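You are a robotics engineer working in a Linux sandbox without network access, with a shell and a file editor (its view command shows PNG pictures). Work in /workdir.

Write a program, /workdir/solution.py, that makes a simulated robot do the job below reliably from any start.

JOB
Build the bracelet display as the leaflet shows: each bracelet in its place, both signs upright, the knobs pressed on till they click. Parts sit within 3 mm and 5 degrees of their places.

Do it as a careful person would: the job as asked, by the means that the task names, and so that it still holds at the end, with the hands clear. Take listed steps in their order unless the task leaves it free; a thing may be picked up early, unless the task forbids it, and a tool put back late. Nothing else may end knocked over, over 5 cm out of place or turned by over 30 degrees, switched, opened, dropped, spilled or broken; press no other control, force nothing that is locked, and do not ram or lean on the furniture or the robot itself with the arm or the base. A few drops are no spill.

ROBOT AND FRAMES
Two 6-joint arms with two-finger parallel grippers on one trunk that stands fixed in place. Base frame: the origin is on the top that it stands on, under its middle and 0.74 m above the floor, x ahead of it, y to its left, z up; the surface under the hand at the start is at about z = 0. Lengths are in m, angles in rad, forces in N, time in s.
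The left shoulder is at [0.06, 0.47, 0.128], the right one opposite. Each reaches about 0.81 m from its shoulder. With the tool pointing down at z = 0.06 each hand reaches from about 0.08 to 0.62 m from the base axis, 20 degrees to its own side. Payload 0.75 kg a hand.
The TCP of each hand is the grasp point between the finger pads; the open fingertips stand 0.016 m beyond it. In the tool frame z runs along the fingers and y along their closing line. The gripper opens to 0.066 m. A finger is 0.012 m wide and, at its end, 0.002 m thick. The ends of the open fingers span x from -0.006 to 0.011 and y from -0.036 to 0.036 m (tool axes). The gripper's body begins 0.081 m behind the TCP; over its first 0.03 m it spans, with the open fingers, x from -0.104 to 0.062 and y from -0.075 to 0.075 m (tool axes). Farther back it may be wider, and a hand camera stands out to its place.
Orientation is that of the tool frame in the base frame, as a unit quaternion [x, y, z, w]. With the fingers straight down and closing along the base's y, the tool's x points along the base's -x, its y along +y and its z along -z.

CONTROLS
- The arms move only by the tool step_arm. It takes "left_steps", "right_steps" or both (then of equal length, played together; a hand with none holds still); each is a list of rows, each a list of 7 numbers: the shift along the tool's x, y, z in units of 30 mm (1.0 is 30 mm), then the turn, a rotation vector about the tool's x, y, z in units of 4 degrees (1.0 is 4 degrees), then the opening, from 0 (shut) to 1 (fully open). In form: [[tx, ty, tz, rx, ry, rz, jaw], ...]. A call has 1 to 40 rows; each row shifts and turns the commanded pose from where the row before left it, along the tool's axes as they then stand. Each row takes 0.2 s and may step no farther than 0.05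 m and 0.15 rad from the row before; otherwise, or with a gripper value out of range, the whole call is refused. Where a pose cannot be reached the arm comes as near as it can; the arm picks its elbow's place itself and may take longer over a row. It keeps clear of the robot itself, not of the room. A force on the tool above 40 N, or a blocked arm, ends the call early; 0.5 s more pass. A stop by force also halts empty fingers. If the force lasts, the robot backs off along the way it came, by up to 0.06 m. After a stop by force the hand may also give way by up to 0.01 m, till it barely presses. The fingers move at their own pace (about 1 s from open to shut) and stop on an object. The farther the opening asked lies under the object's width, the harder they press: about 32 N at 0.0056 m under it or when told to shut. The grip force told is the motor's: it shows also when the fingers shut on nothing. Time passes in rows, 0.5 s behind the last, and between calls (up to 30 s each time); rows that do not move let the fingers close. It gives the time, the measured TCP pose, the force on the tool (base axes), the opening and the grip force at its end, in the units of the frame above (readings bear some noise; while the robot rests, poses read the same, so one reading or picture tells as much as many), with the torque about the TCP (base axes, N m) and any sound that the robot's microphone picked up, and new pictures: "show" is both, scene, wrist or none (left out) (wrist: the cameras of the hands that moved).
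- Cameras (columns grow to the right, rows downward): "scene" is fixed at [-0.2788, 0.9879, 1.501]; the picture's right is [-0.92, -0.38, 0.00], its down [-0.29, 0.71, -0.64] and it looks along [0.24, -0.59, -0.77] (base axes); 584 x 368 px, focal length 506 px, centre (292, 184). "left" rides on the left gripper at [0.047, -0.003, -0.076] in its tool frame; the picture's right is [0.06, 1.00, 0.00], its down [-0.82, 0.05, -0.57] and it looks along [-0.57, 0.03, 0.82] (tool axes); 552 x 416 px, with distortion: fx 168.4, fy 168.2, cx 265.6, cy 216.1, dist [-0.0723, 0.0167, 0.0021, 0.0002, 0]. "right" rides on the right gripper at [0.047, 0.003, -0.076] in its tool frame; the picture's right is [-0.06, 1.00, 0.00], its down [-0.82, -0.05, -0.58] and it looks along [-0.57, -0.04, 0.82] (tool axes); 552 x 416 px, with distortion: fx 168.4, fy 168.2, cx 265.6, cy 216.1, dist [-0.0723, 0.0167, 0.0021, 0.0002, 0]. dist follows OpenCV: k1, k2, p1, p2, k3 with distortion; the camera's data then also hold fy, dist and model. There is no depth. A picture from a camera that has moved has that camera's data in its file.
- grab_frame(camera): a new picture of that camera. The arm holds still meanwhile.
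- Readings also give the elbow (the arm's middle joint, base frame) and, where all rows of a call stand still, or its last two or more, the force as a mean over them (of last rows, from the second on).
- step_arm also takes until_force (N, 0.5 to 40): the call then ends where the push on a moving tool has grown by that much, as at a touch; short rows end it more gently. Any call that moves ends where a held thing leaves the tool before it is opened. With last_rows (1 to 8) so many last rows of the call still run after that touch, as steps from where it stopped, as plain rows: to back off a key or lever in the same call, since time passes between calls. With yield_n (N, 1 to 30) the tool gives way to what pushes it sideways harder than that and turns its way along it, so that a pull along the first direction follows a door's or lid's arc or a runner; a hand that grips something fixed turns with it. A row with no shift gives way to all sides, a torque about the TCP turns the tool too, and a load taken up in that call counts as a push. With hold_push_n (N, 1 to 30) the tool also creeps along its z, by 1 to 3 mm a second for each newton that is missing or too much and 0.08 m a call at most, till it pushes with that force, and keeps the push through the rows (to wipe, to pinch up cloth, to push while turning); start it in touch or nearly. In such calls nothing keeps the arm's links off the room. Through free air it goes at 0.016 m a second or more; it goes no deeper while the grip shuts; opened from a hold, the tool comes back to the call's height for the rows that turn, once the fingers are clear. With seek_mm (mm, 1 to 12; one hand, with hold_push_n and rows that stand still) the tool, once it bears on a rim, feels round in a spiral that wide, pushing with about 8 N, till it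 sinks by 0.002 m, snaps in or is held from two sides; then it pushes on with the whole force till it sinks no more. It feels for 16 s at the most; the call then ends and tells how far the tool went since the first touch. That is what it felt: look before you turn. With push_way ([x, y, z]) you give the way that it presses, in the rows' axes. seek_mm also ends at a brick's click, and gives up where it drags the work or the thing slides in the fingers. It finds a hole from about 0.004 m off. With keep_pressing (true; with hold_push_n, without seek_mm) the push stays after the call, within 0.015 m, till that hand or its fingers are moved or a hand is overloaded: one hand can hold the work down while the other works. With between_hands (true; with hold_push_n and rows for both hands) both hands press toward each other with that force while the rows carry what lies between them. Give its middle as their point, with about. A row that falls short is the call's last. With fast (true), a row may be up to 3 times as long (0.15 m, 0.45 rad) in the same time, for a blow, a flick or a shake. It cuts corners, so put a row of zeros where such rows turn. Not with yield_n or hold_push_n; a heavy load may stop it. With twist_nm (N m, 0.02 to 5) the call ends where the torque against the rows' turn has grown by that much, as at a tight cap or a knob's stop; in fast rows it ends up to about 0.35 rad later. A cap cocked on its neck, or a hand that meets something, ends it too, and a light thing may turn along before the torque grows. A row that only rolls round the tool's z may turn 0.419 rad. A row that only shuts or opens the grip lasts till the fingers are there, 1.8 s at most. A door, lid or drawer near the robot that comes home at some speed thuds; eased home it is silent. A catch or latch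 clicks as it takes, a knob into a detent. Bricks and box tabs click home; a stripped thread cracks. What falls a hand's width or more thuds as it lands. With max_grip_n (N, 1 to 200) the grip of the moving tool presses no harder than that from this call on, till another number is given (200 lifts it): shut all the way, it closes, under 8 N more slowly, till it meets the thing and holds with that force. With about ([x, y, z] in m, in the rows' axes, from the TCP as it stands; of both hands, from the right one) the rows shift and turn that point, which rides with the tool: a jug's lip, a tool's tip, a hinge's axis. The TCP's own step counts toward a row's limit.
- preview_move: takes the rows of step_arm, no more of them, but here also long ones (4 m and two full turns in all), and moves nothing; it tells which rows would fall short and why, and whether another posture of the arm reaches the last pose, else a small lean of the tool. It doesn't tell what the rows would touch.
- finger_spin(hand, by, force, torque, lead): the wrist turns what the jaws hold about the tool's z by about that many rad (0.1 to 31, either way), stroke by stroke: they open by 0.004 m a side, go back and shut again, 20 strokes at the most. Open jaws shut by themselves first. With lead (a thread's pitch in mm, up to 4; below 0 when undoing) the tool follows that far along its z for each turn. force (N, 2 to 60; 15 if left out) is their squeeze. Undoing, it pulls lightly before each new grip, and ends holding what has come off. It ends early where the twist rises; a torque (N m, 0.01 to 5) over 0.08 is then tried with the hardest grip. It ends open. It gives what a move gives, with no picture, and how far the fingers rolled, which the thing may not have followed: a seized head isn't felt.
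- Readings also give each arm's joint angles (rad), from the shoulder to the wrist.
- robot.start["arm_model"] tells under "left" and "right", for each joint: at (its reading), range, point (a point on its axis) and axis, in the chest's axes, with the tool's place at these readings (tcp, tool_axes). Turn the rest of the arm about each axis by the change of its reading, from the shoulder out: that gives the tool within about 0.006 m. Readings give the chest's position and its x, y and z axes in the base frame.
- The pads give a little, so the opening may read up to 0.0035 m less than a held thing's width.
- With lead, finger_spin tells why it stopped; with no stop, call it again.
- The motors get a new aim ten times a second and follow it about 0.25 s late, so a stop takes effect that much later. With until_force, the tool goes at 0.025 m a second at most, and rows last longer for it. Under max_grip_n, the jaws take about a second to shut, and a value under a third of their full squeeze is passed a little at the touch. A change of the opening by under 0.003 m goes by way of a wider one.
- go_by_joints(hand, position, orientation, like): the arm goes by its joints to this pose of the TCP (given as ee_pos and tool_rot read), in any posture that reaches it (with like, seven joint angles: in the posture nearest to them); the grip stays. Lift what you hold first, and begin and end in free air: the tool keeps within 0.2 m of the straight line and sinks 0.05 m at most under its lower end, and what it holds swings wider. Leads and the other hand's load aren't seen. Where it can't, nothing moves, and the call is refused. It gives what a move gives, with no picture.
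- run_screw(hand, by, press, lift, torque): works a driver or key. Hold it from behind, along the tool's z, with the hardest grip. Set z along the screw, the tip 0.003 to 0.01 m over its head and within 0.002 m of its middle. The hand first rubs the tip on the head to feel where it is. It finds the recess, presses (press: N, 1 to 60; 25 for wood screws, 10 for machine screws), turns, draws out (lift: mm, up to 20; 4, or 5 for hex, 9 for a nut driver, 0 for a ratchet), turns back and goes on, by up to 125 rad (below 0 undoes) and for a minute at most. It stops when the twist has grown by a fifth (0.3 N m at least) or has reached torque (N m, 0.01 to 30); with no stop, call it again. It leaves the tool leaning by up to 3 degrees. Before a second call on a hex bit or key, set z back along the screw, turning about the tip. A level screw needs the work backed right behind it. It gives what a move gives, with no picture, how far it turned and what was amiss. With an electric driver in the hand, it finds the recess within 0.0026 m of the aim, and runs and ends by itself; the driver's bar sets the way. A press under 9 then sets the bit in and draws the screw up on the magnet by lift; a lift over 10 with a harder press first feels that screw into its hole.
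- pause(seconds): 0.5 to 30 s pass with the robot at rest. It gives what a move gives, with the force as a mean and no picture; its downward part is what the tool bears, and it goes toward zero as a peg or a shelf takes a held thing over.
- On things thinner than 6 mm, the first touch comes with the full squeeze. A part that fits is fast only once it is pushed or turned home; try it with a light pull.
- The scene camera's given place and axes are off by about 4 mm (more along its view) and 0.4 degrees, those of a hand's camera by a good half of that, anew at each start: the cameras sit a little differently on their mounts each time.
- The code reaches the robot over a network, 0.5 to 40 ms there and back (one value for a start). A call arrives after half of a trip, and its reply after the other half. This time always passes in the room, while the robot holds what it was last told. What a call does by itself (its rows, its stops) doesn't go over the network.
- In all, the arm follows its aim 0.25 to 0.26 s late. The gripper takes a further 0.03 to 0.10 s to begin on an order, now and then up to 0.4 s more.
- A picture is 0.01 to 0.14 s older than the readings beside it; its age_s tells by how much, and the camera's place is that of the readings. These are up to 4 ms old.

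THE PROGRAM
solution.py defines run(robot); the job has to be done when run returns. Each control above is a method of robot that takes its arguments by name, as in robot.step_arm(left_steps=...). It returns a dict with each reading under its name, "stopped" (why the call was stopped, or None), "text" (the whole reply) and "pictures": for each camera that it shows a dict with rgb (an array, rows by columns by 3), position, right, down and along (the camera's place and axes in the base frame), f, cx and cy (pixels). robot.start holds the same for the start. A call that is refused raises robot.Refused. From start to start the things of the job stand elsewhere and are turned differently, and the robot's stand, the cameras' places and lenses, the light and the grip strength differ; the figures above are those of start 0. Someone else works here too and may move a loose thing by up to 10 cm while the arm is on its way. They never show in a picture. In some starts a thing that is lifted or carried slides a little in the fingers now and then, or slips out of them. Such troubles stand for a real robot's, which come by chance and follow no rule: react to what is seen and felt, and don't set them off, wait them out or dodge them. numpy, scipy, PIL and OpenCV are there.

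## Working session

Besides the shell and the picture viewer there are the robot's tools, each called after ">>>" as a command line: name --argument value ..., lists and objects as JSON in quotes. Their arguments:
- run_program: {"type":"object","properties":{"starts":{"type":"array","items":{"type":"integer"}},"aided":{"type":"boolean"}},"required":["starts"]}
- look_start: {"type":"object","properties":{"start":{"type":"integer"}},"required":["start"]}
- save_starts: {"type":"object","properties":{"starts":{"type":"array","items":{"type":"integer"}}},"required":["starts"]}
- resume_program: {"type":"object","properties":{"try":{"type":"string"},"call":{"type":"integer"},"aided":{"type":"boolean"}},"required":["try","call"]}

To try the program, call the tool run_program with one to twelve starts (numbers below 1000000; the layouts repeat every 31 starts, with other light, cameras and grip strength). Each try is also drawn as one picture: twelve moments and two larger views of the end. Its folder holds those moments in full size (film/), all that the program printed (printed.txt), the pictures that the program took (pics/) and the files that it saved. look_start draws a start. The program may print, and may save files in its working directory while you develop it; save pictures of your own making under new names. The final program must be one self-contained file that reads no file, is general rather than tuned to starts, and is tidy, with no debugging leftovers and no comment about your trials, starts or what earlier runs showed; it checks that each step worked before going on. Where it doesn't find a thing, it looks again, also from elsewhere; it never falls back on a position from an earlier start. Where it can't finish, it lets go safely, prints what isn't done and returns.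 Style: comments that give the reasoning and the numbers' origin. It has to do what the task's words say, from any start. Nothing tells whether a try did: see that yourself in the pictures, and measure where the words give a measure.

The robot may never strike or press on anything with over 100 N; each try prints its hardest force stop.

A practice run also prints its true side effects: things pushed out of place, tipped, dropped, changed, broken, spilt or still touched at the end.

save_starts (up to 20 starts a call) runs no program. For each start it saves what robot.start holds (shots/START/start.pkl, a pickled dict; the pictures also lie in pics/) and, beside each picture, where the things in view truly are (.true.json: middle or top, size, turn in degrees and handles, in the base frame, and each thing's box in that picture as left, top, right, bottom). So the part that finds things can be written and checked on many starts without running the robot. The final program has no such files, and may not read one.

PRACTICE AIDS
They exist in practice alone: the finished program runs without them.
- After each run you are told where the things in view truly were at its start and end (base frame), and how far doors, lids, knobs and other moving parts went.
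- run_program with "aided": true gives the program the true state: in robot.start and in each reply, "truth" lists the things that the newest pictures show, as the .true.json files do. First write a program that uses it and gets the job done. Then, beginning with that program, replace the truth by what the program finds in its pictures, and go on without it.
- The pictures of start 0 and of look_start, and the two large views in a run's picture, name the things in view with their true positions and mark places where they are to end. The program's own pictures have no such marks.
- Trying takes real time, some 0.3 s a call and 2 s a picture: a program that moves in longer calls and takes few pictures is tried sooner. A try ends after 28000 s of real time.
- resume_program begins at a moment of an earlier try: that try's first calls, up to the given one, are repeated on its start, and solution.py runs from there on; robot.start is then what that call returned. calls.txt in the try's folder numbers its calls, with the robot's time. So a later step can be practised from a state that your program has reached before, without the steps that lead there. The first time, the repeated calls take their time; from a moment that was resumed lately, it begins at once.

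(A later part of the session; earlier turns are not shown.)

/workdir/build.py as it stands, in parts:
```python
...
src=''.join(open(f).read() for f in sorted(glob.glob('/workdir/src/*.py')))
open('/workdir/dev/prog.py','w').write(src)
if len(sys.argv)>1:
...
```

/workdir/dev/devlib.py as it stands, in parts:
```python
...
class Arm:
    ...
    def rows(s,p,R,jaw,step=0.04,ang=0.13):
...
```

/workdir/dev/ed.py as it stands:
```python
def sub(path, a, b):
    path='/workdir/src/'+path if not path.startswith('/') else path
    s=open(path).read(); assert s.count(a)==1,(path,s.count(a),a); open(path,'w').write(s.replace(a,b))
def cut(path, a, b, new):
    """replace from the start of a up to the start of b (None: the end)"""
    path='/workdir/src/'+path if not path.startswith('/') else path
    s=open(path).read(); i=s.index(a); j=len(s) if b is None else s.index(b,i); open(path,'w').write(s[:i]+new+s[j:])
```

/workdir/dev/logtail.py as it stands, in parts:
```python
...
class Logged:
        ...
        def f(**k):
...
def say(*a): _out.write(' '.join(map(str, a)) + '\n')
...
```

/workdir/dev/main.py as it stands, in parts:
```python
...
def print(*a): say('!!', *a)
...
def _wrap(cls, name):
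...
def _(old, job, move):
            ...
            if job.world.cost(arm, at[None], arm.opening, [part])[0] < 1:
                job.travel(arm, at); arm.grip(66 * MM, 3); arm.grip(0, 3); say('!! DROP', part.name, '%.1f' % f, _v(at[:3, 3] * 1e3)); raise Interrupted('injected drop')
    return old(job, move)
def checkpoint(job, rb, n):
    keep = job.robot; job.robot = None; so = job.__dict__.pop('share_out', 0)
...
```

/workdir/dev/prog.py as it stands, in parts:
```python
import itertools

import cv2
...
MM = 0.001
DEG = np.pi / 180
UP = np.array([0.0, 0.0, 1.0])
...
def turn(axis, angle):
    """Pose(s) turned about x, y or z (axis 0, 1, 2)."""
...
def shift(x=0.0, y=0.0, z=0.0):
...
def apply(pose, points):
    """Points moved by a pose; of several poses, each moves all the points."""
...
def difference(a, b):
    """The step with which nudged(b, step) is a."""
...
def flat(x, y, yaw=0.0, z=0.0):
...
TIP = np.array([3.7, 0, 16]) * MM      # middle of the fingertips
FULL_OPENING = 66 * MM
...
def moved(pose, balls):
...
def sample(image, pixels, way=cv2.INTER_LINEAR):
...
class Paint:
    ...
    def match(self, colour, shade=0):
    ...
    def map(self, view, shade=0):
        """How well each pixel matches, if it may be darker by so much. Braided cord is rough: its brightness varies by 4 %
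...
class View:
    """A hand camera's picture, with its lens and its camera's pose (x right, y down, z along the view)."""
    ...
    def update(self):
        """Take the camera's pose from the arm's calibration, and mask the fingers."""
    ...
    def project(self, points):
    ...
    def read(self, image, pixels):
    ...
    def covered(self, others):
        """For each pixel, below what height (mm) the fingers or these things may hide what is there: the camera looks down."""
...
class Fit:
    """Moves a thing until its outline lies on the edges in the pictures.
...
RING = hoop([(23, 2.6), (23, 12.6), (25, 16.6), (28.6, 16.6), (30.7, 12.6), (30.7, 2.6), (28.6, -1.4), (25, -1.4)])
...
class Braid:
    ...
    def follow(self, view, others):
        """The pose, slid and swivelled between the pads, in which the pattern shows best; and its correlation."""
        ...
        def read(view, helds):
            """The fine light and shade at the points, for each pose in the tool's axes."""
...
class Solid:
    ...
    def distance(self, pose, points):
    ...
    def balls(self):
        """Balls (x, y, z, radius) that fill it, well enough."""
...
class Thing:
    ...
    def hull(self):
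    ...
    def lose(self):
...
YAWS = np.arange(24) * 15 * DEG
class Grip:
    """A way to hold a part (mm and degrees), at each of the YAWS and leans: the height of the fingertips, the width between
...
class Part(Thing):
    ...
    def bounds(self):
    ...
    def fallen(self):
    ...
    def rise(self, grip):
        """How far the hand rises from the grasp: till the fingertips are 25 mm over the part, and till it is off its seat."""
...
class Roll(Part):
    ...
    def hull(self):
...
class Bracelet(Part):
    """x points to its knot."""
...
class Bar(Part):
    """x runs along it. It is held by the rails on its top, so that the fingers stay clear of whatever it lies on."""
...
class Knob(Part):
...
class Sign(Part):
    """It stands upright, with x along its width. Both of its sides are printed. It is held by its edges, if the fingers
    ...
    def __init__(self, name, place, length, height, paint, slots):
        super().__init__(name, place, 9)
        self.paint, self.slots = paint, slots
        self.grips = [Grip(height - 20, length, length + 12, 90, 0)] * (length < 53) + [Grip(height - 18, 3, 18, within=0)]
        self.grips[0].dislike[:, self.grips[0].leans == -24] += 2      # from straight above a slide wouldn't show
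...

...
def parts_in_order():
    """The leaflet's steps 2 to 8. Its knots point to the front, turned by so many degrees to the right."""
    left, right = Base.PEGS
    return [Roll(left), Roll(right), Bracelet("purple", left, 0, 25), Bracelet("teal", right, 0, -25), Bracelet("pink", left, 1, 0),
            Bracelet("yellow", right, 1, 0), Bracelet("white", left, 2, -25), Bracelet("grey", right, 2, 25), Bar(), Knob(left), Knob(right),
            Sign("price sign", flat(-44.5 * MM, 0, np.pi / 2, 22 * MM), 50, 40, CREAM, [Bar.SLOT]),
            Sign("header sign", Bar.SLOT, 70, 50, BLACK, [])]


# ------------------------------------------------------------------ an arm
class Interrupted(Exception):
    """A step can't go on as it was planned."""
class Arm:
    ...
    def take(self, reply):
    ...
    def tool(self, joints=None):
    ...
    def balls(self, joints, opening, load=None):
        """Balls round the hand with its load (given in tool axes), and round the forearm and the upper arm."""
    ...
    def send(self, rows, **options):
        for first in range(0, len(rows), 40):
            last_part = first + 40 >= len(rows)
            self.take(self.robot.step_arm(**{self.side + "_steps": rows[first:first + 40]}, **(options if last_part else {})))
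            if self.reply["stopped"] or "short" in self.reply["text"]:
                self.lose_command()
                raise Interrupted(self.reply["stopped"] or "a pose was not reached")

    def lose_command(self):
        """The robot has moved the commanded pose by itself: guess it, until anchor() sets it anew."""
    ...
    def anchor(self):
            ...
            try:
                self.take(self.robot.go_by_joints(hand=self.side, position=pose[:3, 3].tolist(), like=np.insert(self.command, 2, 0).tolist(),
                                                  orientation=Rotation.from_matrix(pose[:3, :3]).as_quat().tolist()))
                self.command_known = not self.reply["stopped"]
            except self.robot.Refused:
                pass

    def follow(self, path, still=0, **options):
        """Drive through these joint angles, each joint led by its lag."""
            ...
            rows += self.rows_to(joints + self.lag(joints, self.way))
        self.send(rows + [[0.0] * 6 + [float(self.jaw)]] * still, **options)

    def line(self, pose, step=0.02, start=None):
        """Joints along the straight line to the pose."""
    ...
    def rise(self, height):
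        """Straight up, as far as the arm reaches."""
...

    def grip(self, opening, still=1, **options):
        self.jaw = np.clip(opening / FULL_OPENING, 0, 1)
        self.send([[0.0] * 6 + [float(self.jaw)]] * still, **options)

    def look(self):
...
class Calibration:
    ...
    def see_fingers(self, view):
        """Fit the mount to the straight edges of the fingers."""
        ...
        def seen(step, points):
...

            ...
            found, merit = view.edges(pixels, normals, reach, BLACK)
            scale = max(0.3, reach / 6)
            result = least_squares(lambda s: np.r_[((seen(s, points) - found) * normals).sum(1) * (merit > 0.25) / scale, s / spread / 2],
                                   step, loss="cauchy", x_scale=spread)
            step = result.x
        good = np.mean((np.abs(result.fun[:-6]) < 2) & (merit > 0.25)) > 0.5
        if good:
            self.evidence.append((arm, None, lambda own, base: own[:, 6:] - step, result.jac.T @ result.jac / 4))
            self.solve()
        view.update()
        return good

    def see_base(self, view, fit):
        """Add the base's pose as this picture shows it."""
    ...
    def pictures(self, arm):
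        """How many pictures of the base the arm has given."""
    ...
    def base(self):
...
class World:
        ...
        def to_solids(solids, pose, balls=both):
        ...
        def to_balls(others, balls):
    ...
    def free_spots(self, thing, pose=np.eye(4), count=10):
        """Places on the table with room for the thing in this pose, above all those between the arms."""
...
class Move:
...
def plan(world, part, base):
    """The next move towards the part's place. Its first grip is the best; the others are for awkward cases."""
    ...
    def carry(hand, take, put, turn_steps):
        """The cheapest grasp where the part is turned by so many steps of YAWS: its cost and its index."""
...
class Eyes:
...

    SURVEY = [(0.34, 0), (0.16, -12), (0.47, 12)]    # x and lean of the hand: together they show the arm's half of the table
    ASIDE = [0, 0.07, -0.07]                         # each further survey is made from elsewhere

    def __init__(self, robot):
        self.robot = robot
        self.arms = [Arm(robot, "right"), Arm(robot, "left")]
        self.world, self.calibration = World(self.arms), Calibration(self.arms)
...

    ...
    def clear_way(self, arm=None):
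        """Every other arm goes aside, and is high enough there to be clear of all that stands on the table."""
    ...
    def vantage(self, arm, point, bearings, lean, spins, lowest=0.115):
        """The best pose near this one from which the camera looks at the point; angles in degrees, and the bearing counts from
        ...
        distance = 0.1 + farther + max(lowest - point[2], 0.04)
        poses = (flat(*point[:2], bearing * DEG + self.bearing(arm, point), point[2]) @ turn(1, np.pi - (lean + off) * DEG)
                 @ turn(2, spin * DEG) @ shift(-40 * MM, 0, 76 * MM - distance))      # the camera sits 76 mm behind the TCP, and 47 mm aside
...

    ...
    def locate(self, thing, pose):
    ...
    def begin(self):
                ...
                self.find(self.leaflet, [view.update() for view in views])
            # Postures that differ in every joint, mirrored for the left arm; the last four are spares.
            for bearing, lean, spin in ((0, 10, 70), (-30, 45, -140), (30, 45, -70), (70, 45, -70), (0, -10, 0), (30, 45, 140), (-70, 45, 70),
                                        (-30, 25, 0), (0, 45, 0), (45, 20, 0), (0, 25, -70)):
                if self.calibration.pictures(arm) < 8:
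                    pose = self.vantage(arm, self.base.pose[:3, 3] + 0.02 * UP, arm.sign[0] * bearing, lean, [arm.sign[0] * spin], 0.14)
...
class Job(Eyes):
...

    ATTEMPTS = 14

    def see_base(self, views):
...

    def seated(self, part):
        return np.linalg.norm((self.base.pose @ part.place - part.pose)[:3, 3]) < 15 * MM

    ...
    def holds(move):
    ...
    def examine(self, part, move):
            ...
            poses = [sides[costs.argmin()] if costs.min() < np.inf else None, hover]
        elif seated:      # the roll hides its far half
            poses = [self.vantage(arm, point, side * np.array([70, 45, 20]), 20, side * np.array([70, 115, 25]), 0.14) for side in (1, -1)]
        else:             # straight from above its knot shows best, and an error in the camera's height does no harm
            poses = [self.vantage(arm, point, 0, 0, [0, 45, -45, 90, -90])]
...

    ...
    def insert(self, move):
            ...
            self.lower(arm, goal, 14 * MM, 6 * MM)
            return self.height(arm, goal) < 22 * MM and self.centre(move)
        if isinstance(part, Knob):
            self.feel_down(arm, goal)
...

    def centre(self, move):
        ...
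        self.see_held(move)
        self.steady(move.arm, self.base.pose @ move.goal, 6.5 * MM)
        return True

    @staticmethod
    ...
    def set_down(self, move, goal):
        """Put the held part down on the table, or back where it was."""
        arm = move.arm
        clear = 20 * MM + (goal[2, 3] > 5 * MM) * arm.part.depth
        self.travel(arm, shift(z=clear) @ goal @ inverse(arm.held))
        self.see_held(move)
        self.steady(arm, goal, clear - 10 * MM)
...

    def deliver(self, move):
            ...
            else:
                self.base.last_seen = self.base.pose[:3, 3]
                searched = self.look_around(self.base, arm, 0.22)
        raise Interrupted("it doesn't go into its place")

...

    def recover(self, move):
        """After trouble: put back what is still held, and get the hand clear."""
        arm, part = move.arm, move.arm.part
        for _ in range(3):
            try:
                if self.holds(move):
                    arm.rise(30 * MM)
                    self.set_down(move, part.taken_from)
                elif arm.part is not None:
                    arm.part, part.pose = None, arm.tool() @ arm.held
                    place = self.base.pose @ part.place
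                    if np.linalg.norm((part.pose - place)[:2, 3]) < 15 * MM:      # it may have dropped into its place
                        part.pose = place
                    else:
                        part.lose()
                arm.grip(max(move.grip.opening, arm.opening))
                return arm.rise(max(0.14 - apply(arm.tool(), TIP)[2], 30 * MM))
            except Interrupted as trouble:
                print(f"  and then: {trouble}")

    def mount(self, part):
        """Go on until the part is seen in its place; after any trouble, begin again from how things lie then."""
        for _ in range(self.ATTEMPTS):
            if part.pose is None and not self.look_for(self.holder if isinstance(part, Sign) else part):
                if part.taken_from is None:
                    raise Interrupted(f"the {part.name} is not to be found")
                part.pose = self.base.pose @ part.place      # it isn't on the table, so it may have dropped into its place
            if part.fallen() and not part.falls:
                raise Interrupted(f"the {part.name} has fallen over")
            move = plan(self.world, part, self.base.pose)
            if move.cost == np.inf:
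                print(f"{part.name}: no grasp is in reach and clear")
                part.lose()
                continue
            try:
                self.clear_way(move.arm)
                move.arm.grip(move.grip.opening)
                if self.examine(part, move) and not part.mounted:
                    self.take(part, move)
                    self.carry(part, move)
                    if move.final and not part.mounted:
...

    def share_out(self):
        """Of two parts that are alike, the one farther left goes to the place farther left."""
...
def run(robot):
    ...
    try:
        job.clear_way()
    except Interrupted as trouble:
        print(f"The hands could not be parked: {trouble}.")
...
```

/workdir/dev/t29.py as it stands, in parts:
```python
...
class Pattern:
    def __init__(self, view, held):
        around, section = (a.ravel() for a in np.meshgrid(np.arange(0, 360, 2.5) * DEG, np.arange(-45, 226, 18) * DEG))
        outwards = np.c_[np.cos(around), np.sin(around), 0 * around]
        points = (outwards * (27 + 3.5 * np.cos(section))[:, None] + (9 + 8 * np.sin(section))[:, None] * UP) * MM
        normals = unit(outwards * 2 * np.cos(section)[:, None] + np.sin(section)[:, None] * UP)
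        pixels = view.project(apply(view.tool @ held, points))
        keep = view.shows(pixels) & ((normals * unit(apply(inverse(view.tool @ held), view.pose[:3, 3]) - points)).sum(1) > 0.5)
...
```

```bash
cd /workdir; cat > dev/t85.py <<'E'
import glob,re,sys,collections,numpy as np
S=collections.defaultdict(list)
for r in sys.argv[1:]:
    name=None; rel=False
    for l in open(r+'/out.txt'):
        m=re.match(r'(\w+) c\d+ ',l)
        if m: name=m.group(1); rel=False; continue
        if l.startswith(' release'): rel=True
        m=re.match(r' (look|last|held)#(\d+) (\d\.\d\d)',l)
        if m and name: S[(name if name in('display','top','brass','price','header') else 'ring',m.group(1)+('S' if rel else ''))].append((float(m.group(3)),r[5:].replace('_start',':')+'#'+m.group(2)))
        m=re.match(r' base#(\d+) (\S+)',l)
        if m: S[('base','')].append((max(map(float,m.group(2).split('/'))),r[5:].replace('_start',':')+'#'+m.group(1)))
for k,v in sorted(S.items()):
    v.sort(); print(*k,len(v),'med %.2f'%v[len(v)//2][0],' '.join('%.2f(%s)'%x for x in v[:3]))
E
python3 dev/t85.py runs/030_start{16,18,19,21,23,24,25} runs/031_start{26,28,29,30,39,45} runs/033_start{20,39,54} runs/028_start{38,40,42,46,98}
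```

```text
base  720 med 0.97 0.70(028:42#146) 0.73(030:19#155) 0.73(031:28#123)
brass last 45 med 0.97 0.88(031:45#118) 0.90(031:30#105) 0.91(028:98#135)
brass look 49 med 0.99 0.32(030:21#103) 0.42(031:39#107) 0.48(031:28#105)
display held 136 med 0.86 0.50(031:29#29) 0.65(031:29#30) 0.70(030:23#3)
display last 47 med 0.99 0.87(031:39#2) 0.88(030:25#2) 0.90(031:28#2)
display look 47 med 0.98 0.81(031:29#21) 0.91(031:29#13) 0.91(031:39#1)
display lookS 42 med 0.97 0.58(028:42#16) 0.89(031:45#16) 0.90(030:23#16)
header held 91 med 0.94 0.73(030:24#116) 0.76(028:42#152) 0.77(028:38#124)
header last 21 med 0.98 0.94(028:98#149) 0.94(031:26#144) 0.95(030:24#114)
header look 31 med 0.93 0.57(030:21#139) 0.79(028:38#129) 0.79(031:30#127)
header lookS 30 med 0.90 0.54(030:21#137) 0.76(028:38#127) 0.81(028:98#155)
price held 66 med 0.92 0.31(028:98#142) 0.36(030:25#123) 0.46(028:42#143)
price last 21 med 0.92 0.63(028:42#142) 0.73(028:38#113) 0.88(028:98#141)
price look 22 med 0.95 0.74(031:28#112) 0.76(028:42#141) 0.79(028:38#112)
price lookS 21 med 0.98 0.92(030:21#129) 0.92(030:23#112) 0.92(031:45#130)
ring held 472 med 0.88 0.46(033:20#80) 0.51(031:39#34) 0.56(031:45#37)
ring last 165 med 1.00 0.00(028:46#41) 0.00(030:19#67) 0.00(030:24#34)
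ring look 230 med 1.00 0.06(028:38#76) 0.47(031:26#47) 0.96(028:42#84)
ring lookS 182 med 1.00 0.96(028:42#82) 0.98(028:98#85) 0.98(028:98#99)
top held 67 med 0.87 0.59(033:54#87) 0.67(031:26#119) 0.69(028:38#91)
top last 23 med 0.91 0.60(031:30#89) 0.76(030:23#84) 0.81(028:42#122)
top look 26 med 0.90 0.66(031:30#88) 0.74(031:28#98) 0.76(028:42#120)
top lookS 21 med 0.78 0.72(031:28#96) 0.72(031:29#130) 0.73(030:24#92)
```

```bash
cd /workdir; grep -h "^begin" runs/02[0-9]_*/out.txt runs/03*/out.txt | sort | uniq -c; grep -h '^!!' runs/02[4-9]_*/out.txt runs/03*/out.txt | grep -v "DROP\|injected\|Not done\|is built" | sed 's/\[.*//; s/\(purple\|teal\|pink\|yellow\|white\|grey\) bracelet/ring/' | sort | uniq -c | sort -rn | head -40; cat dev/logtail.py | head -40
```

```text
      1 begin [6, 6] 1
      2 begin [8, 7] 1
     41 begin [8, 8] 1
      2 begin [8, 8] 2
     38 !! find brass knob 
     18 !! ring: it isn't where it was
     14 !! find ring False
     14 !! find ring 
     13 !! brass knob: no grasp is in reach and clear
     11 !! find brass knob False
     11 !! brass knob: it isn't where it was
      7 !! find display roll 
      7 !! brass knob: it has been moved
      7 !! brass knob: it doesn't go into its place
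      6 !! find leaflet False
      6 !! Giving up: the brass knob won't go into its place.
      4 !! find display roll False
      4 !! display roll: it isn't in the fingers
      3 !! ring: the fingers are held up
      3 !! ring: it has been moved
      3 !! brass knob: the fingers are held up
      2 !! top bar: it isn't in the fingers
      2 !! ring: stopped in row 1 (right hand): the force on the tool passed its limit at 41 N (the readings are from after the stop); the commanded pose is now the measured one
      2 !! ring: stopped in row 1 (right hand): the force on the tool passed its limit at 40 N (the readings are from after the stop); the commanded pose is now the measured one
      2 !! find top bar 
      2 !! brass knob: stopped in row 8 (left hand): the held thing left the tool; the commanded pose is now the measured one
      2 !! brass knob: no clear way
      2 !! brass knob: it isn't in the fingers
      2 !! Giving up: the ring won't go into its place.
      1 !! ring: no clear way
      1 !! display roll: stopped in row 8 (right hand): the held thing left the tool; the commanded pose is now the measured one
      1 !! brass knob: stopped in row 1 (left hand): the force on the tool passed its limit at 40 N (the readings are from after the stop); the commanded pose is now the measured one


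import pickle as _pickle, time as _time
class Logged:
    """dev only: records every call (without pixels; they are in pics/)"""
    def __init__(s, robot):
        s.r = robot; s.start = robot.start; s.Refused = robot.Refused; s.f = open('log.pkl', 'wb'); s.n = 0; s.truth = []; s.put('start', {}, robot.start)
    def put(s, n, k, r):
        s.t = r.get('t') or getattr(s, 't', 0); t = r.get('truth'); s.truth = (t['things'] if isinstance(t, dict) else t) if t else s.truth
        r = dict(r); r['pictures'] = {c: dict(p, rgb=cv2.imencode('.png', p['rgb'])[1]) for c, p in r.get('pictures', {}).items()}
        _pickle.dump((n, k, r), s.f); s.f.flush()
    def note(s, name, **k): _pickle.dump(('note', name, k), s.f)
    def __getattr__(s, n):
        def f(**k):
            try: r = getattr(s.r, n)(**k)
            except s.Refused as e:
                _pickle.dump(('refused', k, str(e)), s.f); raise
            s.n += 1; s.put(n, k, r); return r
        return f
_out = open('out.txt', 'w', buffering=1)
def say(*a): _out.write(' '.join(map(str, a)) + '\n')
np.set_printoptions(linewidth=200, suppress=True, precision=1)
```

```bash
cd /workdir; grep -c "find leaflet False" runs/02[4-9]_*/out.txt runs/03*/out.txt | grep -v ":0"; grep -l "^begin.* 2$" runs/0[23]*/out.txt; grep -B1 -A0 "^begin" runs/03*/out.txt | grep "!!" | cut -c1-100 | sed 's/.*!!//' | sort | uniq -c
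```

```text
runs/028_start42/out.txt:1
runs/030_start19/out.txt:1
runs/030_start35/out.txt:1
runs/031_start29/out.txt:1
runs/031_start35/out.txt:1
runs/033_start35/out.txt:1
runs/023_start10/out.txt
runs/031_start29/out.txt
      5  find leaflet False
```

```bash
cd /workdir; cp -r src src_v6; cat > /tmp/e.py <<'E'
import sys; sys.path.insert(0,'/workdir/dev')
from ed import *
J='70_job.py'
sub(J,'''    ATTEMPTS = 14
''','''    ATTEMPTS = 24      # a knob that has dropped and lies askew may take a dozen looks and carries
''')
sub(J,'''    def seated(self, part):
''','''    def chase_base(self, arm):
        """Look round for the base, which isn't where it was; from high enough to be clear of the display, wherever that is."""
        self.base.last_seen = self.base.pose[:3, 3]
        return self.look_around(self.base, arm, 0.22)

    def seated(self, part):
''')
sub(J,'''        if seated:
            self.see_base(views)
''','''        if seated and not self.see_base(views) and self.chase_base(arm):
            part.pose = self.base.pose @ part.place
            return False
''')
sub(J,'''                self.base.last_seen = self.base.pose[:3, 3]
                searched = self.look_around(self.base, arm, 0.22)
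''','''                searched = self.chase_base(arm)
''')
sub(J,'''            return self.height(arm, goal) < 22 * MM and self.centre(move)
''','''            if self.height(arm, goal) > 22 * MM:      # it has caught on the roll
                return False
            self.centre(move)
            return True
''')
sub(J,'''        self.steady(move.arm, self.base.pose @ move.goal, 6.5 * MM)
        return True
''','''        self.steady(move.arm, self.base.pose @ move.goal, 6.5 * MM)
''')
cut(J,'    def recover(self, move):','    def share_out(self):','''    def recover(self, move):
        """After trouble: put back what is still held, or failing that on a free spot, and get the hand clear."""
        arm, part = move.arm, move.arm.part
        for attempt in range(6):
            try:
                if self.holds(move):
                    goal = part.taken_from
                    for spot in self.world.free_spots(part, count=attempt - 1):
                        goal = shift(*(spot - goal[:2, 3]), -apply(goal, np.vstack(part.hull()))[:, 2].min()) @ goal
                    arm.rise(30 * MM)
                    self.set_down(move, goal)
                elif arm.part is not None:
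                    arm.part, part.pose = None, arm.tool() @ arm.held
                    place = self.base.pose @ part.place
                    if np.linalg.norm((part.pose - place)[:2, 3]) < 15 * MM:      # it may have dropped into its place
                        part.pose = place
                    else:
                        part.lose()
                arm.grip(max(move.grip.opening, arm.opening))
                return arm.rise(max(0.14 - apply(arm.tool(), TIP)[2], 30 * MM))
            except Interrupted as trouble:
                print(f"  and then: {trouble}")
        raise Interrupted(f"the {arm.side} hand doesn't get clear")

    def seek(self, part):
        """Find a part that is not known or has been lost. A sign is too thin to be searched for, but it can only stand in a
        slot: once it has been handled, those of the display are tried in turn with that of the holder."""
        handled = part.taken_from is not None
        if isinstance(part, Sign) and handled and (slot := next(part.slots_in_turn)) is not None:
            part.pose = self.base.pose @ slot
        elif not self.look_for(self.holder if isinstance(part, Sign) else part):
            if not handled:
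                raise Interrupted(f"the {part.name} is not to be found")
            part.pose = self.base.pose @ part.place      # it isn't on the table, so it may have dropped into its place

    def mount(self, part):
        """Go on until the part is seen in its place; after any trouble, begin again from how things lie then."""
        for _ in range(self.ATTEMPTS):
            if part.pose is None:
                self.seek(part)
            if part.fallen() and not part.falls:
                raise Interrupted(f"the {part.name} has fallen over")
            move = plan(self.world, part, self.base.pose)
            if move.cost == np.inf:
                print(f"{part.name}: no grasp is in reach and clear")
                part.lose()
                continue
            try:
                self.clear_way(move.arm)
                move.arm.grip(move.grip.opening)
                if self.examine(part, move) and not part.mounted:
                    self.take(part, move)
                    self.carry(part, move)
                    if move.final and not part.mounted:
                        part.times_fitted += 1
                        self.examine(part, move)
            except Interrupted as trouble:
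                print(f"{part.name}: {trouble}")
                if part.pose is not None:
                    part.failed.append(((move.arm, move.grip), move.index))
                self.recover(move)
            if part.mounted:
                return
        raise Interrupted(f"the {part.name} won't go into its place")

    def finish(self):
        """Park the hands. What one of them still holds is first lowered till it rests on something, and let go."""
        for arm in self.arms:
            if arm.part is not None:
                arm.part.pose = arm.tool() @ arm.held
                with contextlib.suppress(Interrupted):      # a stop by force is as good as arriving
                    arm.follow(arm.line(shift(z=-arm.part.bounds()[0][2]) @ arm.tool(), 8 * MM), until_force=15)
                arm.grip(FULL_OPENING)
                arm.part = None
                arm.rise(0.1)
        self.clear_way()

''')
sub(J,'''        job.clear_way()
''','''        job.finish()
''')
sub('25_parts.py','''        self.paint, self.slots = paint, slots
''','''        self.paint, self.slots, self.slots_in_turn = paint, slots, itertools.cycle([place, *slots, None])
''')
sub('30_arm.py','''            self.take(self.robot.step_arm(**{self.side + "_steps": rows[first:first + 40]}, **(options if last_part else {})))
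            if self.reply["stopped"] or "short" in self.reply["text"]:
                self.lose_command()
                raise Interrupted(self.reply["stopped"] or "a pose was not reached")
''','''            try:
                self.take(self.robot.step_arm(**{self.side + "_steps": rows[first:first + 40]}, **options))
                trouble = self.reply["stopped"] or ("short" in self.reply["text"] and "a pose was not reached")
            except self.robot.Refused as refusal:
                trouble = str(refusal)
            if trouble:
                self.lose_command()
                raise Interrupted(trouble)
''')
sub('30_arm.py','''            last_part = first + 40 >= len(rows)
''','')
sub('30_arm.py','''    def grip(self, opening, still=1, **options):
        self.jaw = np.clip(opening / FULL_OPENING, 0, 1)
        self.send([[0.0] * 6 + [float(self.jaw)]] * still, **options)
''','''    def grip(self, opening):
        """A row that only moves the fingers lasts till they are there."""
        self.jaw = float(np.clip(opening / FULL_OPENING, 0, 1))
        self.send([[0.0] * 6 + [self.jaw]])
''')
sub('30_arm.py','''[[0.0] * 6 + [float(self.jaw)]] * still''','''[[0.0] * 6 + [self.jaw]] * still''')
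sub('30_arm.py','''            try:
                self.take(self.robot.go_by_joints(hand=self.side, position=pose[:3, 3].tolist(), like=np.insert(self.command, 2, 0).tolist(),
                                                  orientation=Rotation.from_matrix(pose[:3, :3]).as_quat().tolist()))
                self.command_known = not self.reply["stopped"]
            except self.robot.Refused:
                pass
''','''            with contextlib.suppress(self.robot.Refused):      # then the guess has to do until the next time
                self.take(self.robot.go_by_joints(hand=self.side, position=pose[:3, 3].tolist(),
                                                  orientation=Rotation.from_matrix(pose[:3, :3]).as_quat().tolist(),
                                                  like=np.insert(self.command, 2, 0).tolist()))
                self.command_known = not self.reply["stopped"]
''')
sub('10_core.py','''import itertools
''','''"""Builds the bracelet display: two rolls, six bracelets, the top bar, two knobs and two signs, in the leaflet's order.

The hands' readings are degrees out, and the parts have only a millimetre or two of play. So:
1. Each arm is calibrated with its own camera, on the display's base. The same pictures show where the parts are.
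2. For each part, arm and grasp are chosen by reach and room. If no arm can do it in one carry, it is set down on the way.
3. Before the grasp the part is measured from close by. In the fingers it is measured again, at last together with the base.
4. After it is let go it is measured against the base, and set right if need be; a knob has to be heard to click.
After any trouble (a part was moved, has slipped or doesn't go in) the step begins again from how things lie then.

Lengths are in metres and angles in radians, except in tables of sizes and where MM or DEG stands beside them.
"""
import contextlib
import itertools
''')
sub('/workdir/dev/main.py','arm.grip(66 * MM, 3); arm.grip(0, 3);','arm.grip(66 * MM); arm.grip(66 * MM); arm.grip(0);')
E
python3 /tmp/e.py; python3 build.py; grep -n "\.grip(" dev/prog.py | cut -c1-120; awk 'length>136 {print NR": "$0}' dev/prog.py
python3 - <<'E'
import ast,re,collections
s=open('/workdir/dev/prog.py').read(); t=ast.parse(s)
names=collections.Counter(re.findall(r'[A-Za-z_]\w*',re.sub(r'#.*|"""[\s\S]*?"""','',s)))
print([n for n,c in names.items() if c==1 and (any(isinstance(x,(ast.FunctionDef,ast.ClassDef)) and x.name==n for x in ast.walk(t)) or any(isinstance(x,(ast.Name,)) and x.id==n and isinstance(x.ctx,ast.Store) or isinstance(x,ast.Attribute) and x.attr==n and isinstance(x.ctx,ast.Store) or isinstance(x,ast.arg) and x.arg==n for x in ast.walk(t)))])
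E
```

```text
1692:        arm.grip(0)
1765:        arm.grip(move.grip.opening)
1830:                arm.grip(max(move.grip.opening, arm.opening))
1861:                move.arm.grip(move.grip.opening)
1884:                arm.grip(FULL_OPENING)
337:         self.faces = [(view, view.covered([other for other in others if other is not owner]), [apply(place, piece) for piece in pieces], paint)
491:         outwards, across, up = np.c_[np.cos(around), np.sin(around), 0 * around], np.cos(section)[:, None], np.sin(section)[:, None] * UP
510:             values = sample(cv2.GaussianBlur(bright, (0, 0), 0.8) - cv2.GaussianBlur(bright, (0, 0), 3), view.project(apply(view.tool @ helds, points)))
681:         self.grasps, self.approaches = (flat(0, 0, YAWS[:, None], self.height) @ shift(np.sign(leans) * beyond * MM - behind, aside * MM)
773:     grips = [Grip(4, 62, 66, within=45, back=22)] + [Grip(6, 8, 26, within=60, leans=range(-24, 25, 12), aside=aside) for aside in (27, -27)]
911:         """With one corner on a stop of its slot it slants by 5 degrees or more, which its outline may not show against a dark ground."""
923:             Bracelet("yellow", right, 1, 0), Bracelet("white", left, 2, -25), Bracelet("grey", right, 2, 25), Bar(), Knob(left), Knob(right),
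996:         elbow = apply(shift(*self.shoulder) @ turn(2, self.sign[0] * joints[..., 0]) @ turn(1, joints[..., 1] + self.crook), self.upper * UP)
998:         links = [np.insert(a + share * (b - a), 3, 0.04, -1) for a, b in ((wrist, elbow), (elbow, self.shoulder)) for share in (0.2, 0.4, 0.6, 0.8, 1)]
1177:             result = least_squares(lambda s: np.r_[((seen(s, points) - found) * normals).sum(1) * (merit > 0.25) / scale, s / spread / 2],
1270:             return np.min([((solid.distance(pose, balls[..., :3]) - balls[..., 3]) * weights[:balls.shape[-2]]).min(-1) for solid in solids], 0)
1273:             return (np.linalg.norm(balls[..., None, :3] - others[..., None, :, :3], axis=-1) - balls[..., None, 3] - others[..., None, :, 3]).min((-1, -2))
1280:         guard = moved(arm.tool(joints), np.array([(0, side * (opening / MM / 2 + 4), -38, 151) for side in (-1, 1)] + [(-11, 0, -108, 182)]) * MM)
1281:         gaps = [to_solids(self.TRUNK, np.eye(4)), to_solids(self.FOOT, shift(*arm.shoulder[:2]), hand), to_balls(upper[..., 1:, :], hand),
1304:             crowding = sum(weight * (np.maximum(1 - gaps[:, :-1] / near, 0) ** 2).sum(-1) for weight, near in ((4, self.MARGIN), (10, 8 * MM)))
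1315:             path = np.vstack([np.linspace(a, b, int(np.abs(b - a) @ [25, 25, 20, 10, 10, 6]) + 2) for a, b in zip(corners, corners[1:])])
1477:                  @ turn(2, spin * DEG) @ shift(-40 * MM, 0, 76 * MM - distance))      # the camera sits 76 mm behind the TCP, and 47 mm aside
1548:         if self.base.pose is None or np.linalg.norm((fit.pose - self.base.pose)[:2, 3]) > (0.02 if self.calibration.pictures(arm) else 0.045):
1572:             for bearing, lean, spin in ((0, 10, 70), (-30, 45, -140), (30, 45, -70), (70, 45, -70), (0, -10, 0), (30, 45, 140), (-70, 45, 70),
1600:         fits = [(view, Fit(self.base, level, [view], [5 * MM, 5 * MM, 2 * MM, 0.005, 0.005, 0.02], 18, None, others, riders)) for view in views]
1656:             poses = [self.vantage(arm, point, side * np.array([70, 45, 20]), 20, side * np.array([70, 115, 25]), 0.14) for side in (1, -1)]
1801:         if move.final and isinstance(part, Bracelet) and self.seated(part) and np.linalg.norm(off[3:]) < 20 * DEG:      # only to be set right
['run']
```

```bash
cd /workdir; cat > /tmp/e.py <<'E'
import sys; sys.path.insert(0,'/workdir/dev')
from ed import *
sub('20_pictures.py','''        self.faces = [(view, view.covered([other for other in others if other is not owner]), [apply(place, piece) for piece in pieces], paint)
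''','''        self.faces = [(view, view.covered([other for other in others if other is not owner]),
                       [apply(place, piece) for piece in pieces], paint)
''')
sub('22_ringfit.py','''        outwards, across, up = np.c_[np.cos(around), np.sin(around), 0 * around], np.cos(section)[:, None], np.sin(section)[:, None] * UP
        self.points = (outwards * (27 + 3.5 * across) + 7.6 * UP + 8 * up) * MM
''','''        outwards = np.c_[np.cos(around), np.sin(around), 0 * around]
        across, up = np.cos(section)[:, None], np.sin(section)[:, None] * UP
        self.points = (outwards * (27 + 3.5 * across) + 7.6 * UP + 8 * up) * MM      # on the ellipse that fills RING's section
''')
sub('22_ringfit.py','''            values = sample(cv2.GaussianBlur(bright, (0, 0), 0.8) - cv2.GaussianBlur(bright, (0, 0), 3), view.project(apply(view.tool @ helds, points)))
''','''            fine = cv2.GaussianBlur(bright, (0, 0), 0.8) - cv2.GaussianBlur(bright, (0, 0), 3)
            values = sample(fine, view.project(apply(view.tool @ helds, points)))
''')
sub('25_parts.py','''        self.grasps, self.approaches = (flat(0, 0, YAWS[:, None], self.height) @ shift(np.sign(leans) * beyond * MM - behind, aside * MM)
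                                        @ turn(1, np.pi - self.leans * DEG) @ shift(*-TIP) for behind in (0, self.back))
''','''        tips = flat(0, 0, YAWS[:, None], self.height) @ shift(np.sign(leans) * beyond * MM, aside * MM)
        self.grasps, self.approaches = (tips @ shift(-behind) @ turn(1, np.pi - self.leans * DEG) @ shift(*-TIP)
                                        for behind in (0, self.back))
''')
sub('25_parts.py','''    grips = [Grip(4, 62, 66, within=45, back=22)] + [Grip(6, 8, 26, within=60, leans=range(-24, 25, 12), aside=aside) for aside in (27, -27)]
''','''    grips = [Grip(4, 62, 66, within=45, back=22),
             *(Grip(6, 8, 26, within=60, leans=range(-24, 25, 12), aside=aside) for aside in (27, -27))]
''')
sub('25_parts.py','''        """With one corner on a stop of its slot it slants by 5 degrees or more, which its outline may not show against a dark ground."""
''','''        """With one corner on a stop of its slot it slants by 5 degrees or more, which its outline may not show against a
        dark ground."""
''')
cut('25_parts.py','    return [Roll(left), Roll(right), Bracelet(','            Sign("price sign"','''    return [Roll(left), Roll(right),
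            Bracelet("purple", left, 0, 25), Bracelet("teal", right, 0, -25),
            Bracelet("pink", left, 1, 0), Bracelet("yellow", right, 1, 0),
            Bracelet("white", left, 2, -25), Bracelet("grey", right, 2, 25),
            Bar(), Knob(left), Knob(right),
''')
sub('30_arm.py','''        elbow = apply(shift(*self.shoulder) @ turn(2, self.sign[0] * joints[..., 0]) @ turn(1, joints[..., 1] + self.crook), self.upper * UP)
        wrist = apply(tool, -self.hand * UP)
        links = [np.insert(a + share * (b - a), 3, 0.04, -1) for a, b in ((wrist, elbow), (elbow, self.shoulder)) for share in (0.2, 0.4, 0.6, 0.8, 1)]
''','''        upper_arm = shift(*self.shoulder) @ turn(2, self.sign[0] * joints[..., 0]) @ turn(1, joints[..., 1] + self.crook)
        elbow, wrist = apply(upper_arm, self.upper * UP), apply(tool, -self.hand * UP)
        links = [np.insert(a + share * (b - a), 3, 0.04, -1)      # in the pictures the links are under 8 cm thick
                 for a, b in ((wrist, elbow), (elbow, self.shoulder)) for share in (0.2, 0.4, 0.6, 0.8, 1)]
''')
sub('40_calibration.py','''            result = least_squares(lambda s: np.r_[((seen(s, points) - found) * normals).sum(1) * (merit > 0.25) / scale, s / spread / 2],
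''','''            weights = (merit > 0.25) / max(0.3, reach / 6)
            result = least_squares(lambda s: np.r_[((seen(s, points) - found) * normals).sum(1) * weights, s / spread / 2],
''')
sub('40_calibration.py','''            scale = max(0.3, reach / 6)
''','')
sub('40_calibration.py','''        good = np.mean((np.abs(result.fun[:-6]) < 2) & (merit > 0.25)) > 0.5
        if good:
''','''        if np.mean((np.abs(result.fun[:-6]) < 2) & (merit > 0.25)) > 0.5:      # else the base's pictures alone have to do
''')
sub('40_calibration.py','''        view.update()
        return good
''','')
sub('50_world.py','''            return np.min([((solid.distance(pose, balls[..., :3]) - balls[..., 3]) * weights[:balls.shape[-2]]).min(-1) for solid in solids], 0)
''','''            distances = np.min([solid.distance(pose, balls[..., :3]) for solid in solids], 0) - balls[..., 3]
            return (distances * weights[:balls.shape[-2]]).min(-1)
''')
sub('50_world.py','''            return (np.linalg.norm(balls[..., None, :3] - others[..., None, :, :3], axis=-1) - balls[..., None, 3] - others[..., None, :, 3]).min((-1, -2))
''','''            a, b = balls[..., None, :], others[..., None, :, :]
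            return (np.linalg.norm(a[..., :3] - b[..., :3], axis=-1) - a[..., 3] - b[..., 3]).min((-1, -2))
''')
sub('50_world.py','''        guard = moved(arm.tool(joints), np.array([(0, side * (opening / MM / 2 + 4), -38, 151) for side in (-1, 1)] + [(-11, 0, -108, 182)]) * MM)
        gaps = [to_solids(self.TRUNK, np.eye(4)), to_solids(self.FOOT, shift(*arm.shoulder[:2]), hand), to_balls(upper[..., 1:, :], hand),
                to_balls(np.array([[*arm.shoulder[:2], 35 * MM, 0]]), guard)]
''','''        guard = np.array([(0, side * (opening / MM / 2 + 4), -38, 151) for side in (-1, 1)] + [(-11, 0, -108, 182)]) * MM
        gaps = [to_solids(self.TRUNK, np.eye(4)), to_solids(self.FOOT, shift(*arm.shoulder[:2]), hand),
                to_balls(upper[..., 1:, :], hand), to_balls(np.array([[*arm.shoulder[:2], 35 * MM, 0]]), moved(arm.tool(joints), guard))]
''')
sub('50_world.py','''            crowding = sum(weight * (np.maximum(1 - gaps[:, :-1] / near, 0) ** 2).sum(-1) for weight, near in ((4, self.MARGIN), (10, 8 * MM)))
''','''            crowding = sum(weight * (np.maximum(1 - gaps[:, :-1] / near, 0) ** 2).sum(-1)
                           for weight, near in ((4, self.MARGIN), (10, 8 * MM)))
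''')
sub('50_world.py','''            path = np.vstack([np.linspace(a, b, int(np.abs(b - a) @ [25, 25, 20, 10, 10, 6]) + 2) for a, b in zip(corners, corners[1:])])
''','''            path = np.vstack([np.linspace(a, b, int(np.abs(b - a) @ [25, 25, 20, 10, 10, 6]) + 2)      # a posture every 2 cm or so
                              for a, b in zip(corners, corners[1:])])
''')
sub('60_eyes.py','''        poses = (flat(*point[:2], bearing * DEG''','''        # The camera sits 76 mm behind the TCP, and 47 mm aside.
        poses = (flat(*point[:2], bearing * DEG''')
sub('60_eyes.py','''      # the camera sits 76 mm behind the TCP, and 47 mm aside''','')
sub('60_eyes.py','''        if self.base.pose is None or np.linalg.norm((fit.pose - self.base.pose)[:2, 3]) > (0.02 if self.calibration.pictures(arm) else 0.045):
''','''        allowed = 0.02 if self.calibration.pictures(arm) else 0.045
        if self.base.pose is None or np.linalg.norm((fit.pose - self.base.pose)[:2, 3]) > allowed:
''')
sub('60_eyes.py','''            # Postures that differ in every joint, mirrored for the left arm; the last four are spares.
            for bearing, lean, spin in ((0, 10, 70), (-30, 45, -140), (30, 45, -70), (70, 45, -70), (0, -10, 0), (30, 45, 140), (-70, 45, 70),
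                                        (-30, 25, 0), (0, 45, 0), (45, 20, 0), (0, 25, -70)):
''','''            for bearing, lean, spin in self.POSTURES:
''')
sub('60_eyes.py','''each further survey is made from elsewhere
''','''each further survey is made from elsewhere
    # Bearing, lean and spin for calibrating: they differ in every joint, and are mirrored for the left arm. The last four are spares.
    POSTURES = [(0, 10, 70), (-30, 45, -140), (30, 45, -70), (70, 45, -70), (0, -10, 0), (30, 45, 140), (-70, 45, 70),
                (-30, 25, 0), (0, 45, 0), (45, 20, 0), (0, 25, -70)]
''')
J='70_job.py'
sub(J,'''        fits = [(view, Fit(self.base, level, [view], [5 * MM, 5 * MM, 2 * MM, 0.005, 0.005, 0.02], 18, None, others, riders)) for view in views]
''','''        spread = [5 * MM, 5 * MM, 2 * MM, 0.005, 0.005, 0.02]
        fits = [(view, Fit(self.base, level, [view], spread, 18, others=others, riders=riders)) for view in views]
''')
sub(J,'''            poses = [self.vantage(arm, point, side * np.array([70, 45, 20]), 20, side * np.array([70, 115, 25]), 0.14) for side in (1, -1)]
''','''            poses = [self.vantage(arm, point, side * np.array([70, 45, 20]), 20, side * np.array([70, 115, 25]), 0.14)
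                     for side in (1, -1)]
''')
sub(J,'''        arm = move.arm
        off = difference(part.pose, self.base.pose @ part.place)
        if move.final and isinstance(part, Bracelet) and self.seated(part) and np.linalg.norm(off[3:]) < 20 * DEG:      # only to be set right
''','''        """Take the held part to the move's goal. A bracelet that is only to be set right stays round its roll."""
        arm = move.arm
        off = difference(part.pose, self.base.pose @ part.place)
        if move.final and isinstance(part, Bracelet) and self.seated(part) and np.linalg.norm(off[3:]) < 20 * DEG:
''')
E
python3 /tmp/e.py; python3 build.py; awk 'length>136 {print NR": "$0}' dev/prog.py; python3 --version; python3 - <<'E'
import sys,importlib.util,numpy as np,pickle
def load(d,name):
    import glob,types
    m=types.ModuleType(name); exec(''.join(open(f).read() for f in sorted(glob.glob(d+'/*.py'))),m.__dict__); return m
a,b=load('/workdir/src_v6','a'),load('/workdir/src','b')
for p,q in zip(a.parts_in_order(),b.parts_in_order()):
    for g,h in zip(p.grips+[getattr(p,'tipping',p.grips[0])],q.grips+[getattr(q,'tipping',q.grips[0])]):
        assert np.allclose(g.grasps,h.grasps) and np.allclose(g.approaches,h.approaches) and (g.dislike==h.dislike).all()
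    assert np.allclose(p.place,q.place)
st=pickle.load(open('/workdir/shots/3/start.pkl','rb'))
class R: start=st
J=[m.Job(R) for m in (a,b)]
for j,m in zip(J,(a,b)):
    j.base.pose=m.flat(.36,-.08); j.calibration.see_fingers(m.View(st['pictures']['right'],j.arms[0]))
q=J[0].arms[0].joints+np.random.default_rng(0).normal(0,.3,(50,6))
print(np.abs(J[0].world.gaps(J[0].arms[0],q,.03)-J[1].world.gaps(J[1].arms[0],q,.03)).max(), np.abs(J[0].arms[0].mount-J[1].arms[0].mount).max())
pickle.dumps(b.parts_in_order()[-1].slots_in_turn)
E
```

```text
1291:                 to_balls(upper[..., 1:, :], hand), to_balls(np.array([[*arm.shoulder[:2], 35 * MM, 0]]), moved(arm.tool(joints), guard))]
Python 3.13.15
0.0 6.509089101047749e-11<stdin>:17: DeprecationWarning: Pickle, copy, and deepcopy support will be removed from itertools in Python 3.14.
```

```bash
cd /workdir; cat > /tmp/e.py <<'E'
import sys; sys.path.insert(0,'/workdir/dev')
from ed import *
sub('50_world.py','''        gaps = [to_solids(self.TRUNK, np.eye(4)), to_solids(self.FOOT, shift(*arm.shoulder[:2]), hand),
                to_balls(upper[..., 1:, :], hand), to_balls(np.array([[*arm.shoulder[:2], 35 * MM, 0]]), moved(arm.tool(joints), guard))]
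''','''        gaps = [to_balls(np.array([[*arm.shoulder[:2], 35 * MM, 0]]), moved(arm.tool(joints), guard)), to_balls(upper[..., 1:, :], hand),
                to_solids(self.TRUNK, np.eye(4)), to_solids(self.FOOT, shift(*arm.shoulder[:2]), hand)]
'''.replace(''', to_balls(upper[..., 1:, :], hand),
                to_solids(self.TRUNK''',''',
                to_balls(upper[..., 1:, :], hand), to_solids(self.TRUNK'''))
sub('/workdir/dev/main.py','def checkpoint(job, rb, n):','''FOOL = {}
@_wrap(Job, 'examine')
def _(old, job, part, move):
    how = part.times_fitted and FOOL.pop(job.parts.index(part), None)
    if how: say('!! FOOL', how)
    if how == 'lose': part.lose(); raise Interrupted('injected loss')
    if how == 'base': job.locate(job.base, shift(-.03, .04) @ job.base.pose); part.pose = job.base.pose @ part.place
    return old(job, part, move)
def checkpoint(job, rb, n):''')
E
python3 /tmp/e.py
PER="{125: dict(FOOL={1:'base',11:'lose',12:'lose'})}" ./mk.sh; awk 'length>136' dev/prog.py; SKIP='[2,3,4,5,6,7,9,10]' PER="{125: dict(FOOL={1:'base',11:'lose',12:'lose'})}" ./mk.sh
```

```text
                to_balls(upper[..., 1:, :], hand), to_solids(self.TRUNK, np.eye(4)), to_solids(self.FOOT, shift(*arm.shoulder[:2]), hand)]
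```

>>> run_program --starts '[125]' --aided true

```text
start 125: the program ran to its end; ended at 406 s after 289 calls; force stops 0; side effects: none; picture: runs/034_start125/film.png
truly, at the start (base frame, m): display base middle [0.36, -0.08, 0.022], turned -90.0 degrees; display roll middle [0.331, 0.099, 0.049], turned -128.0 degrees; display roll middle [0.395, -0.488, 0.049], turned -115.0 degrees; purple bracelet middle [0.204, -0.208, 0.009], turned 177.0 degrees; teal bracelet middle [0.152, 0.125, 0.009], turned 76.0 degrees; pink bracelet middle [0.312, -0.274, 0.009], turned 80.0 degrees; yellow bracelet middle [0.363, 0.237, 0.009], turned -69.0 degrees; white bracelet middle [0.464, 0.107, 0.009], turned -1.0 degrees; grey bracelet middle [0.262, -0.474, 0.009], turned -71.0 degrees; top bar middle [0.162, -0.035, 0.02], turned 94.0 degrees; header sign middle [0.197, -0.332, 0.035], turned -113.0 degrees; price sign middle [0.142, -0.309, 0.03], turned -113.0 degrees; brass knob middle [0.522, 0.17, 0.011], turned 114.0 degrees; brass knob middle [0.468, 0.033, 0.011], turned 40.0 degrees; hand crank middle [0.404, 0.32, 0.031], turned -180.0 degrees; bar rest middle [0.196, -0.089, 0.006], turned -66.0 degrees
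truly, at the end (base frame, m): display base middle [0.36, -0.08, 0.022], turned -90.0 degrees; display roll middle [0.374, -0.018, 0.071], turned -113.0 degrees; display roll middle [0.374, -0.142, 0.071], turned -115.0 degrees; purple bracelet middle [0.204, -0.208, 0.009], turned 177.0 degrees; teal bracelet middle [0.152, 0.125, 0.009], turned 76.0 degrees; pink bracelet middle [0.312, -0.274, 0.009], turned 80.0 degrees; yellow bracelet middle [0.363, 0.237, 0.009], turned -69.0 degrees; white bracelet middle [0.464, 0.107, 0.009], turned -1.0 degrees; grey bracelet middle [0.262, -0.474, 0.009], turned -71.0 degrees; top bar middle [0.373, -0.08, 0.11], turned -90.0 degrees; header sign middle [0.373, -0.079, 0.135], turned 90.0 degrees; price sign middle [0.316, -0.079, 0.042], turned 90.0 degrees; brass knob middle [0.522, 0.17, 0.011], turned 114.0 degrees; brass knob middle [0.468, 0.033, 0.011], turned 40.0 degrees; cover plate middle [0.26, 0.397, 0.013], turned -90.0 degrees; cord hook middle [0.39, 0.475, 0.029], turned -90.0 degrees
```

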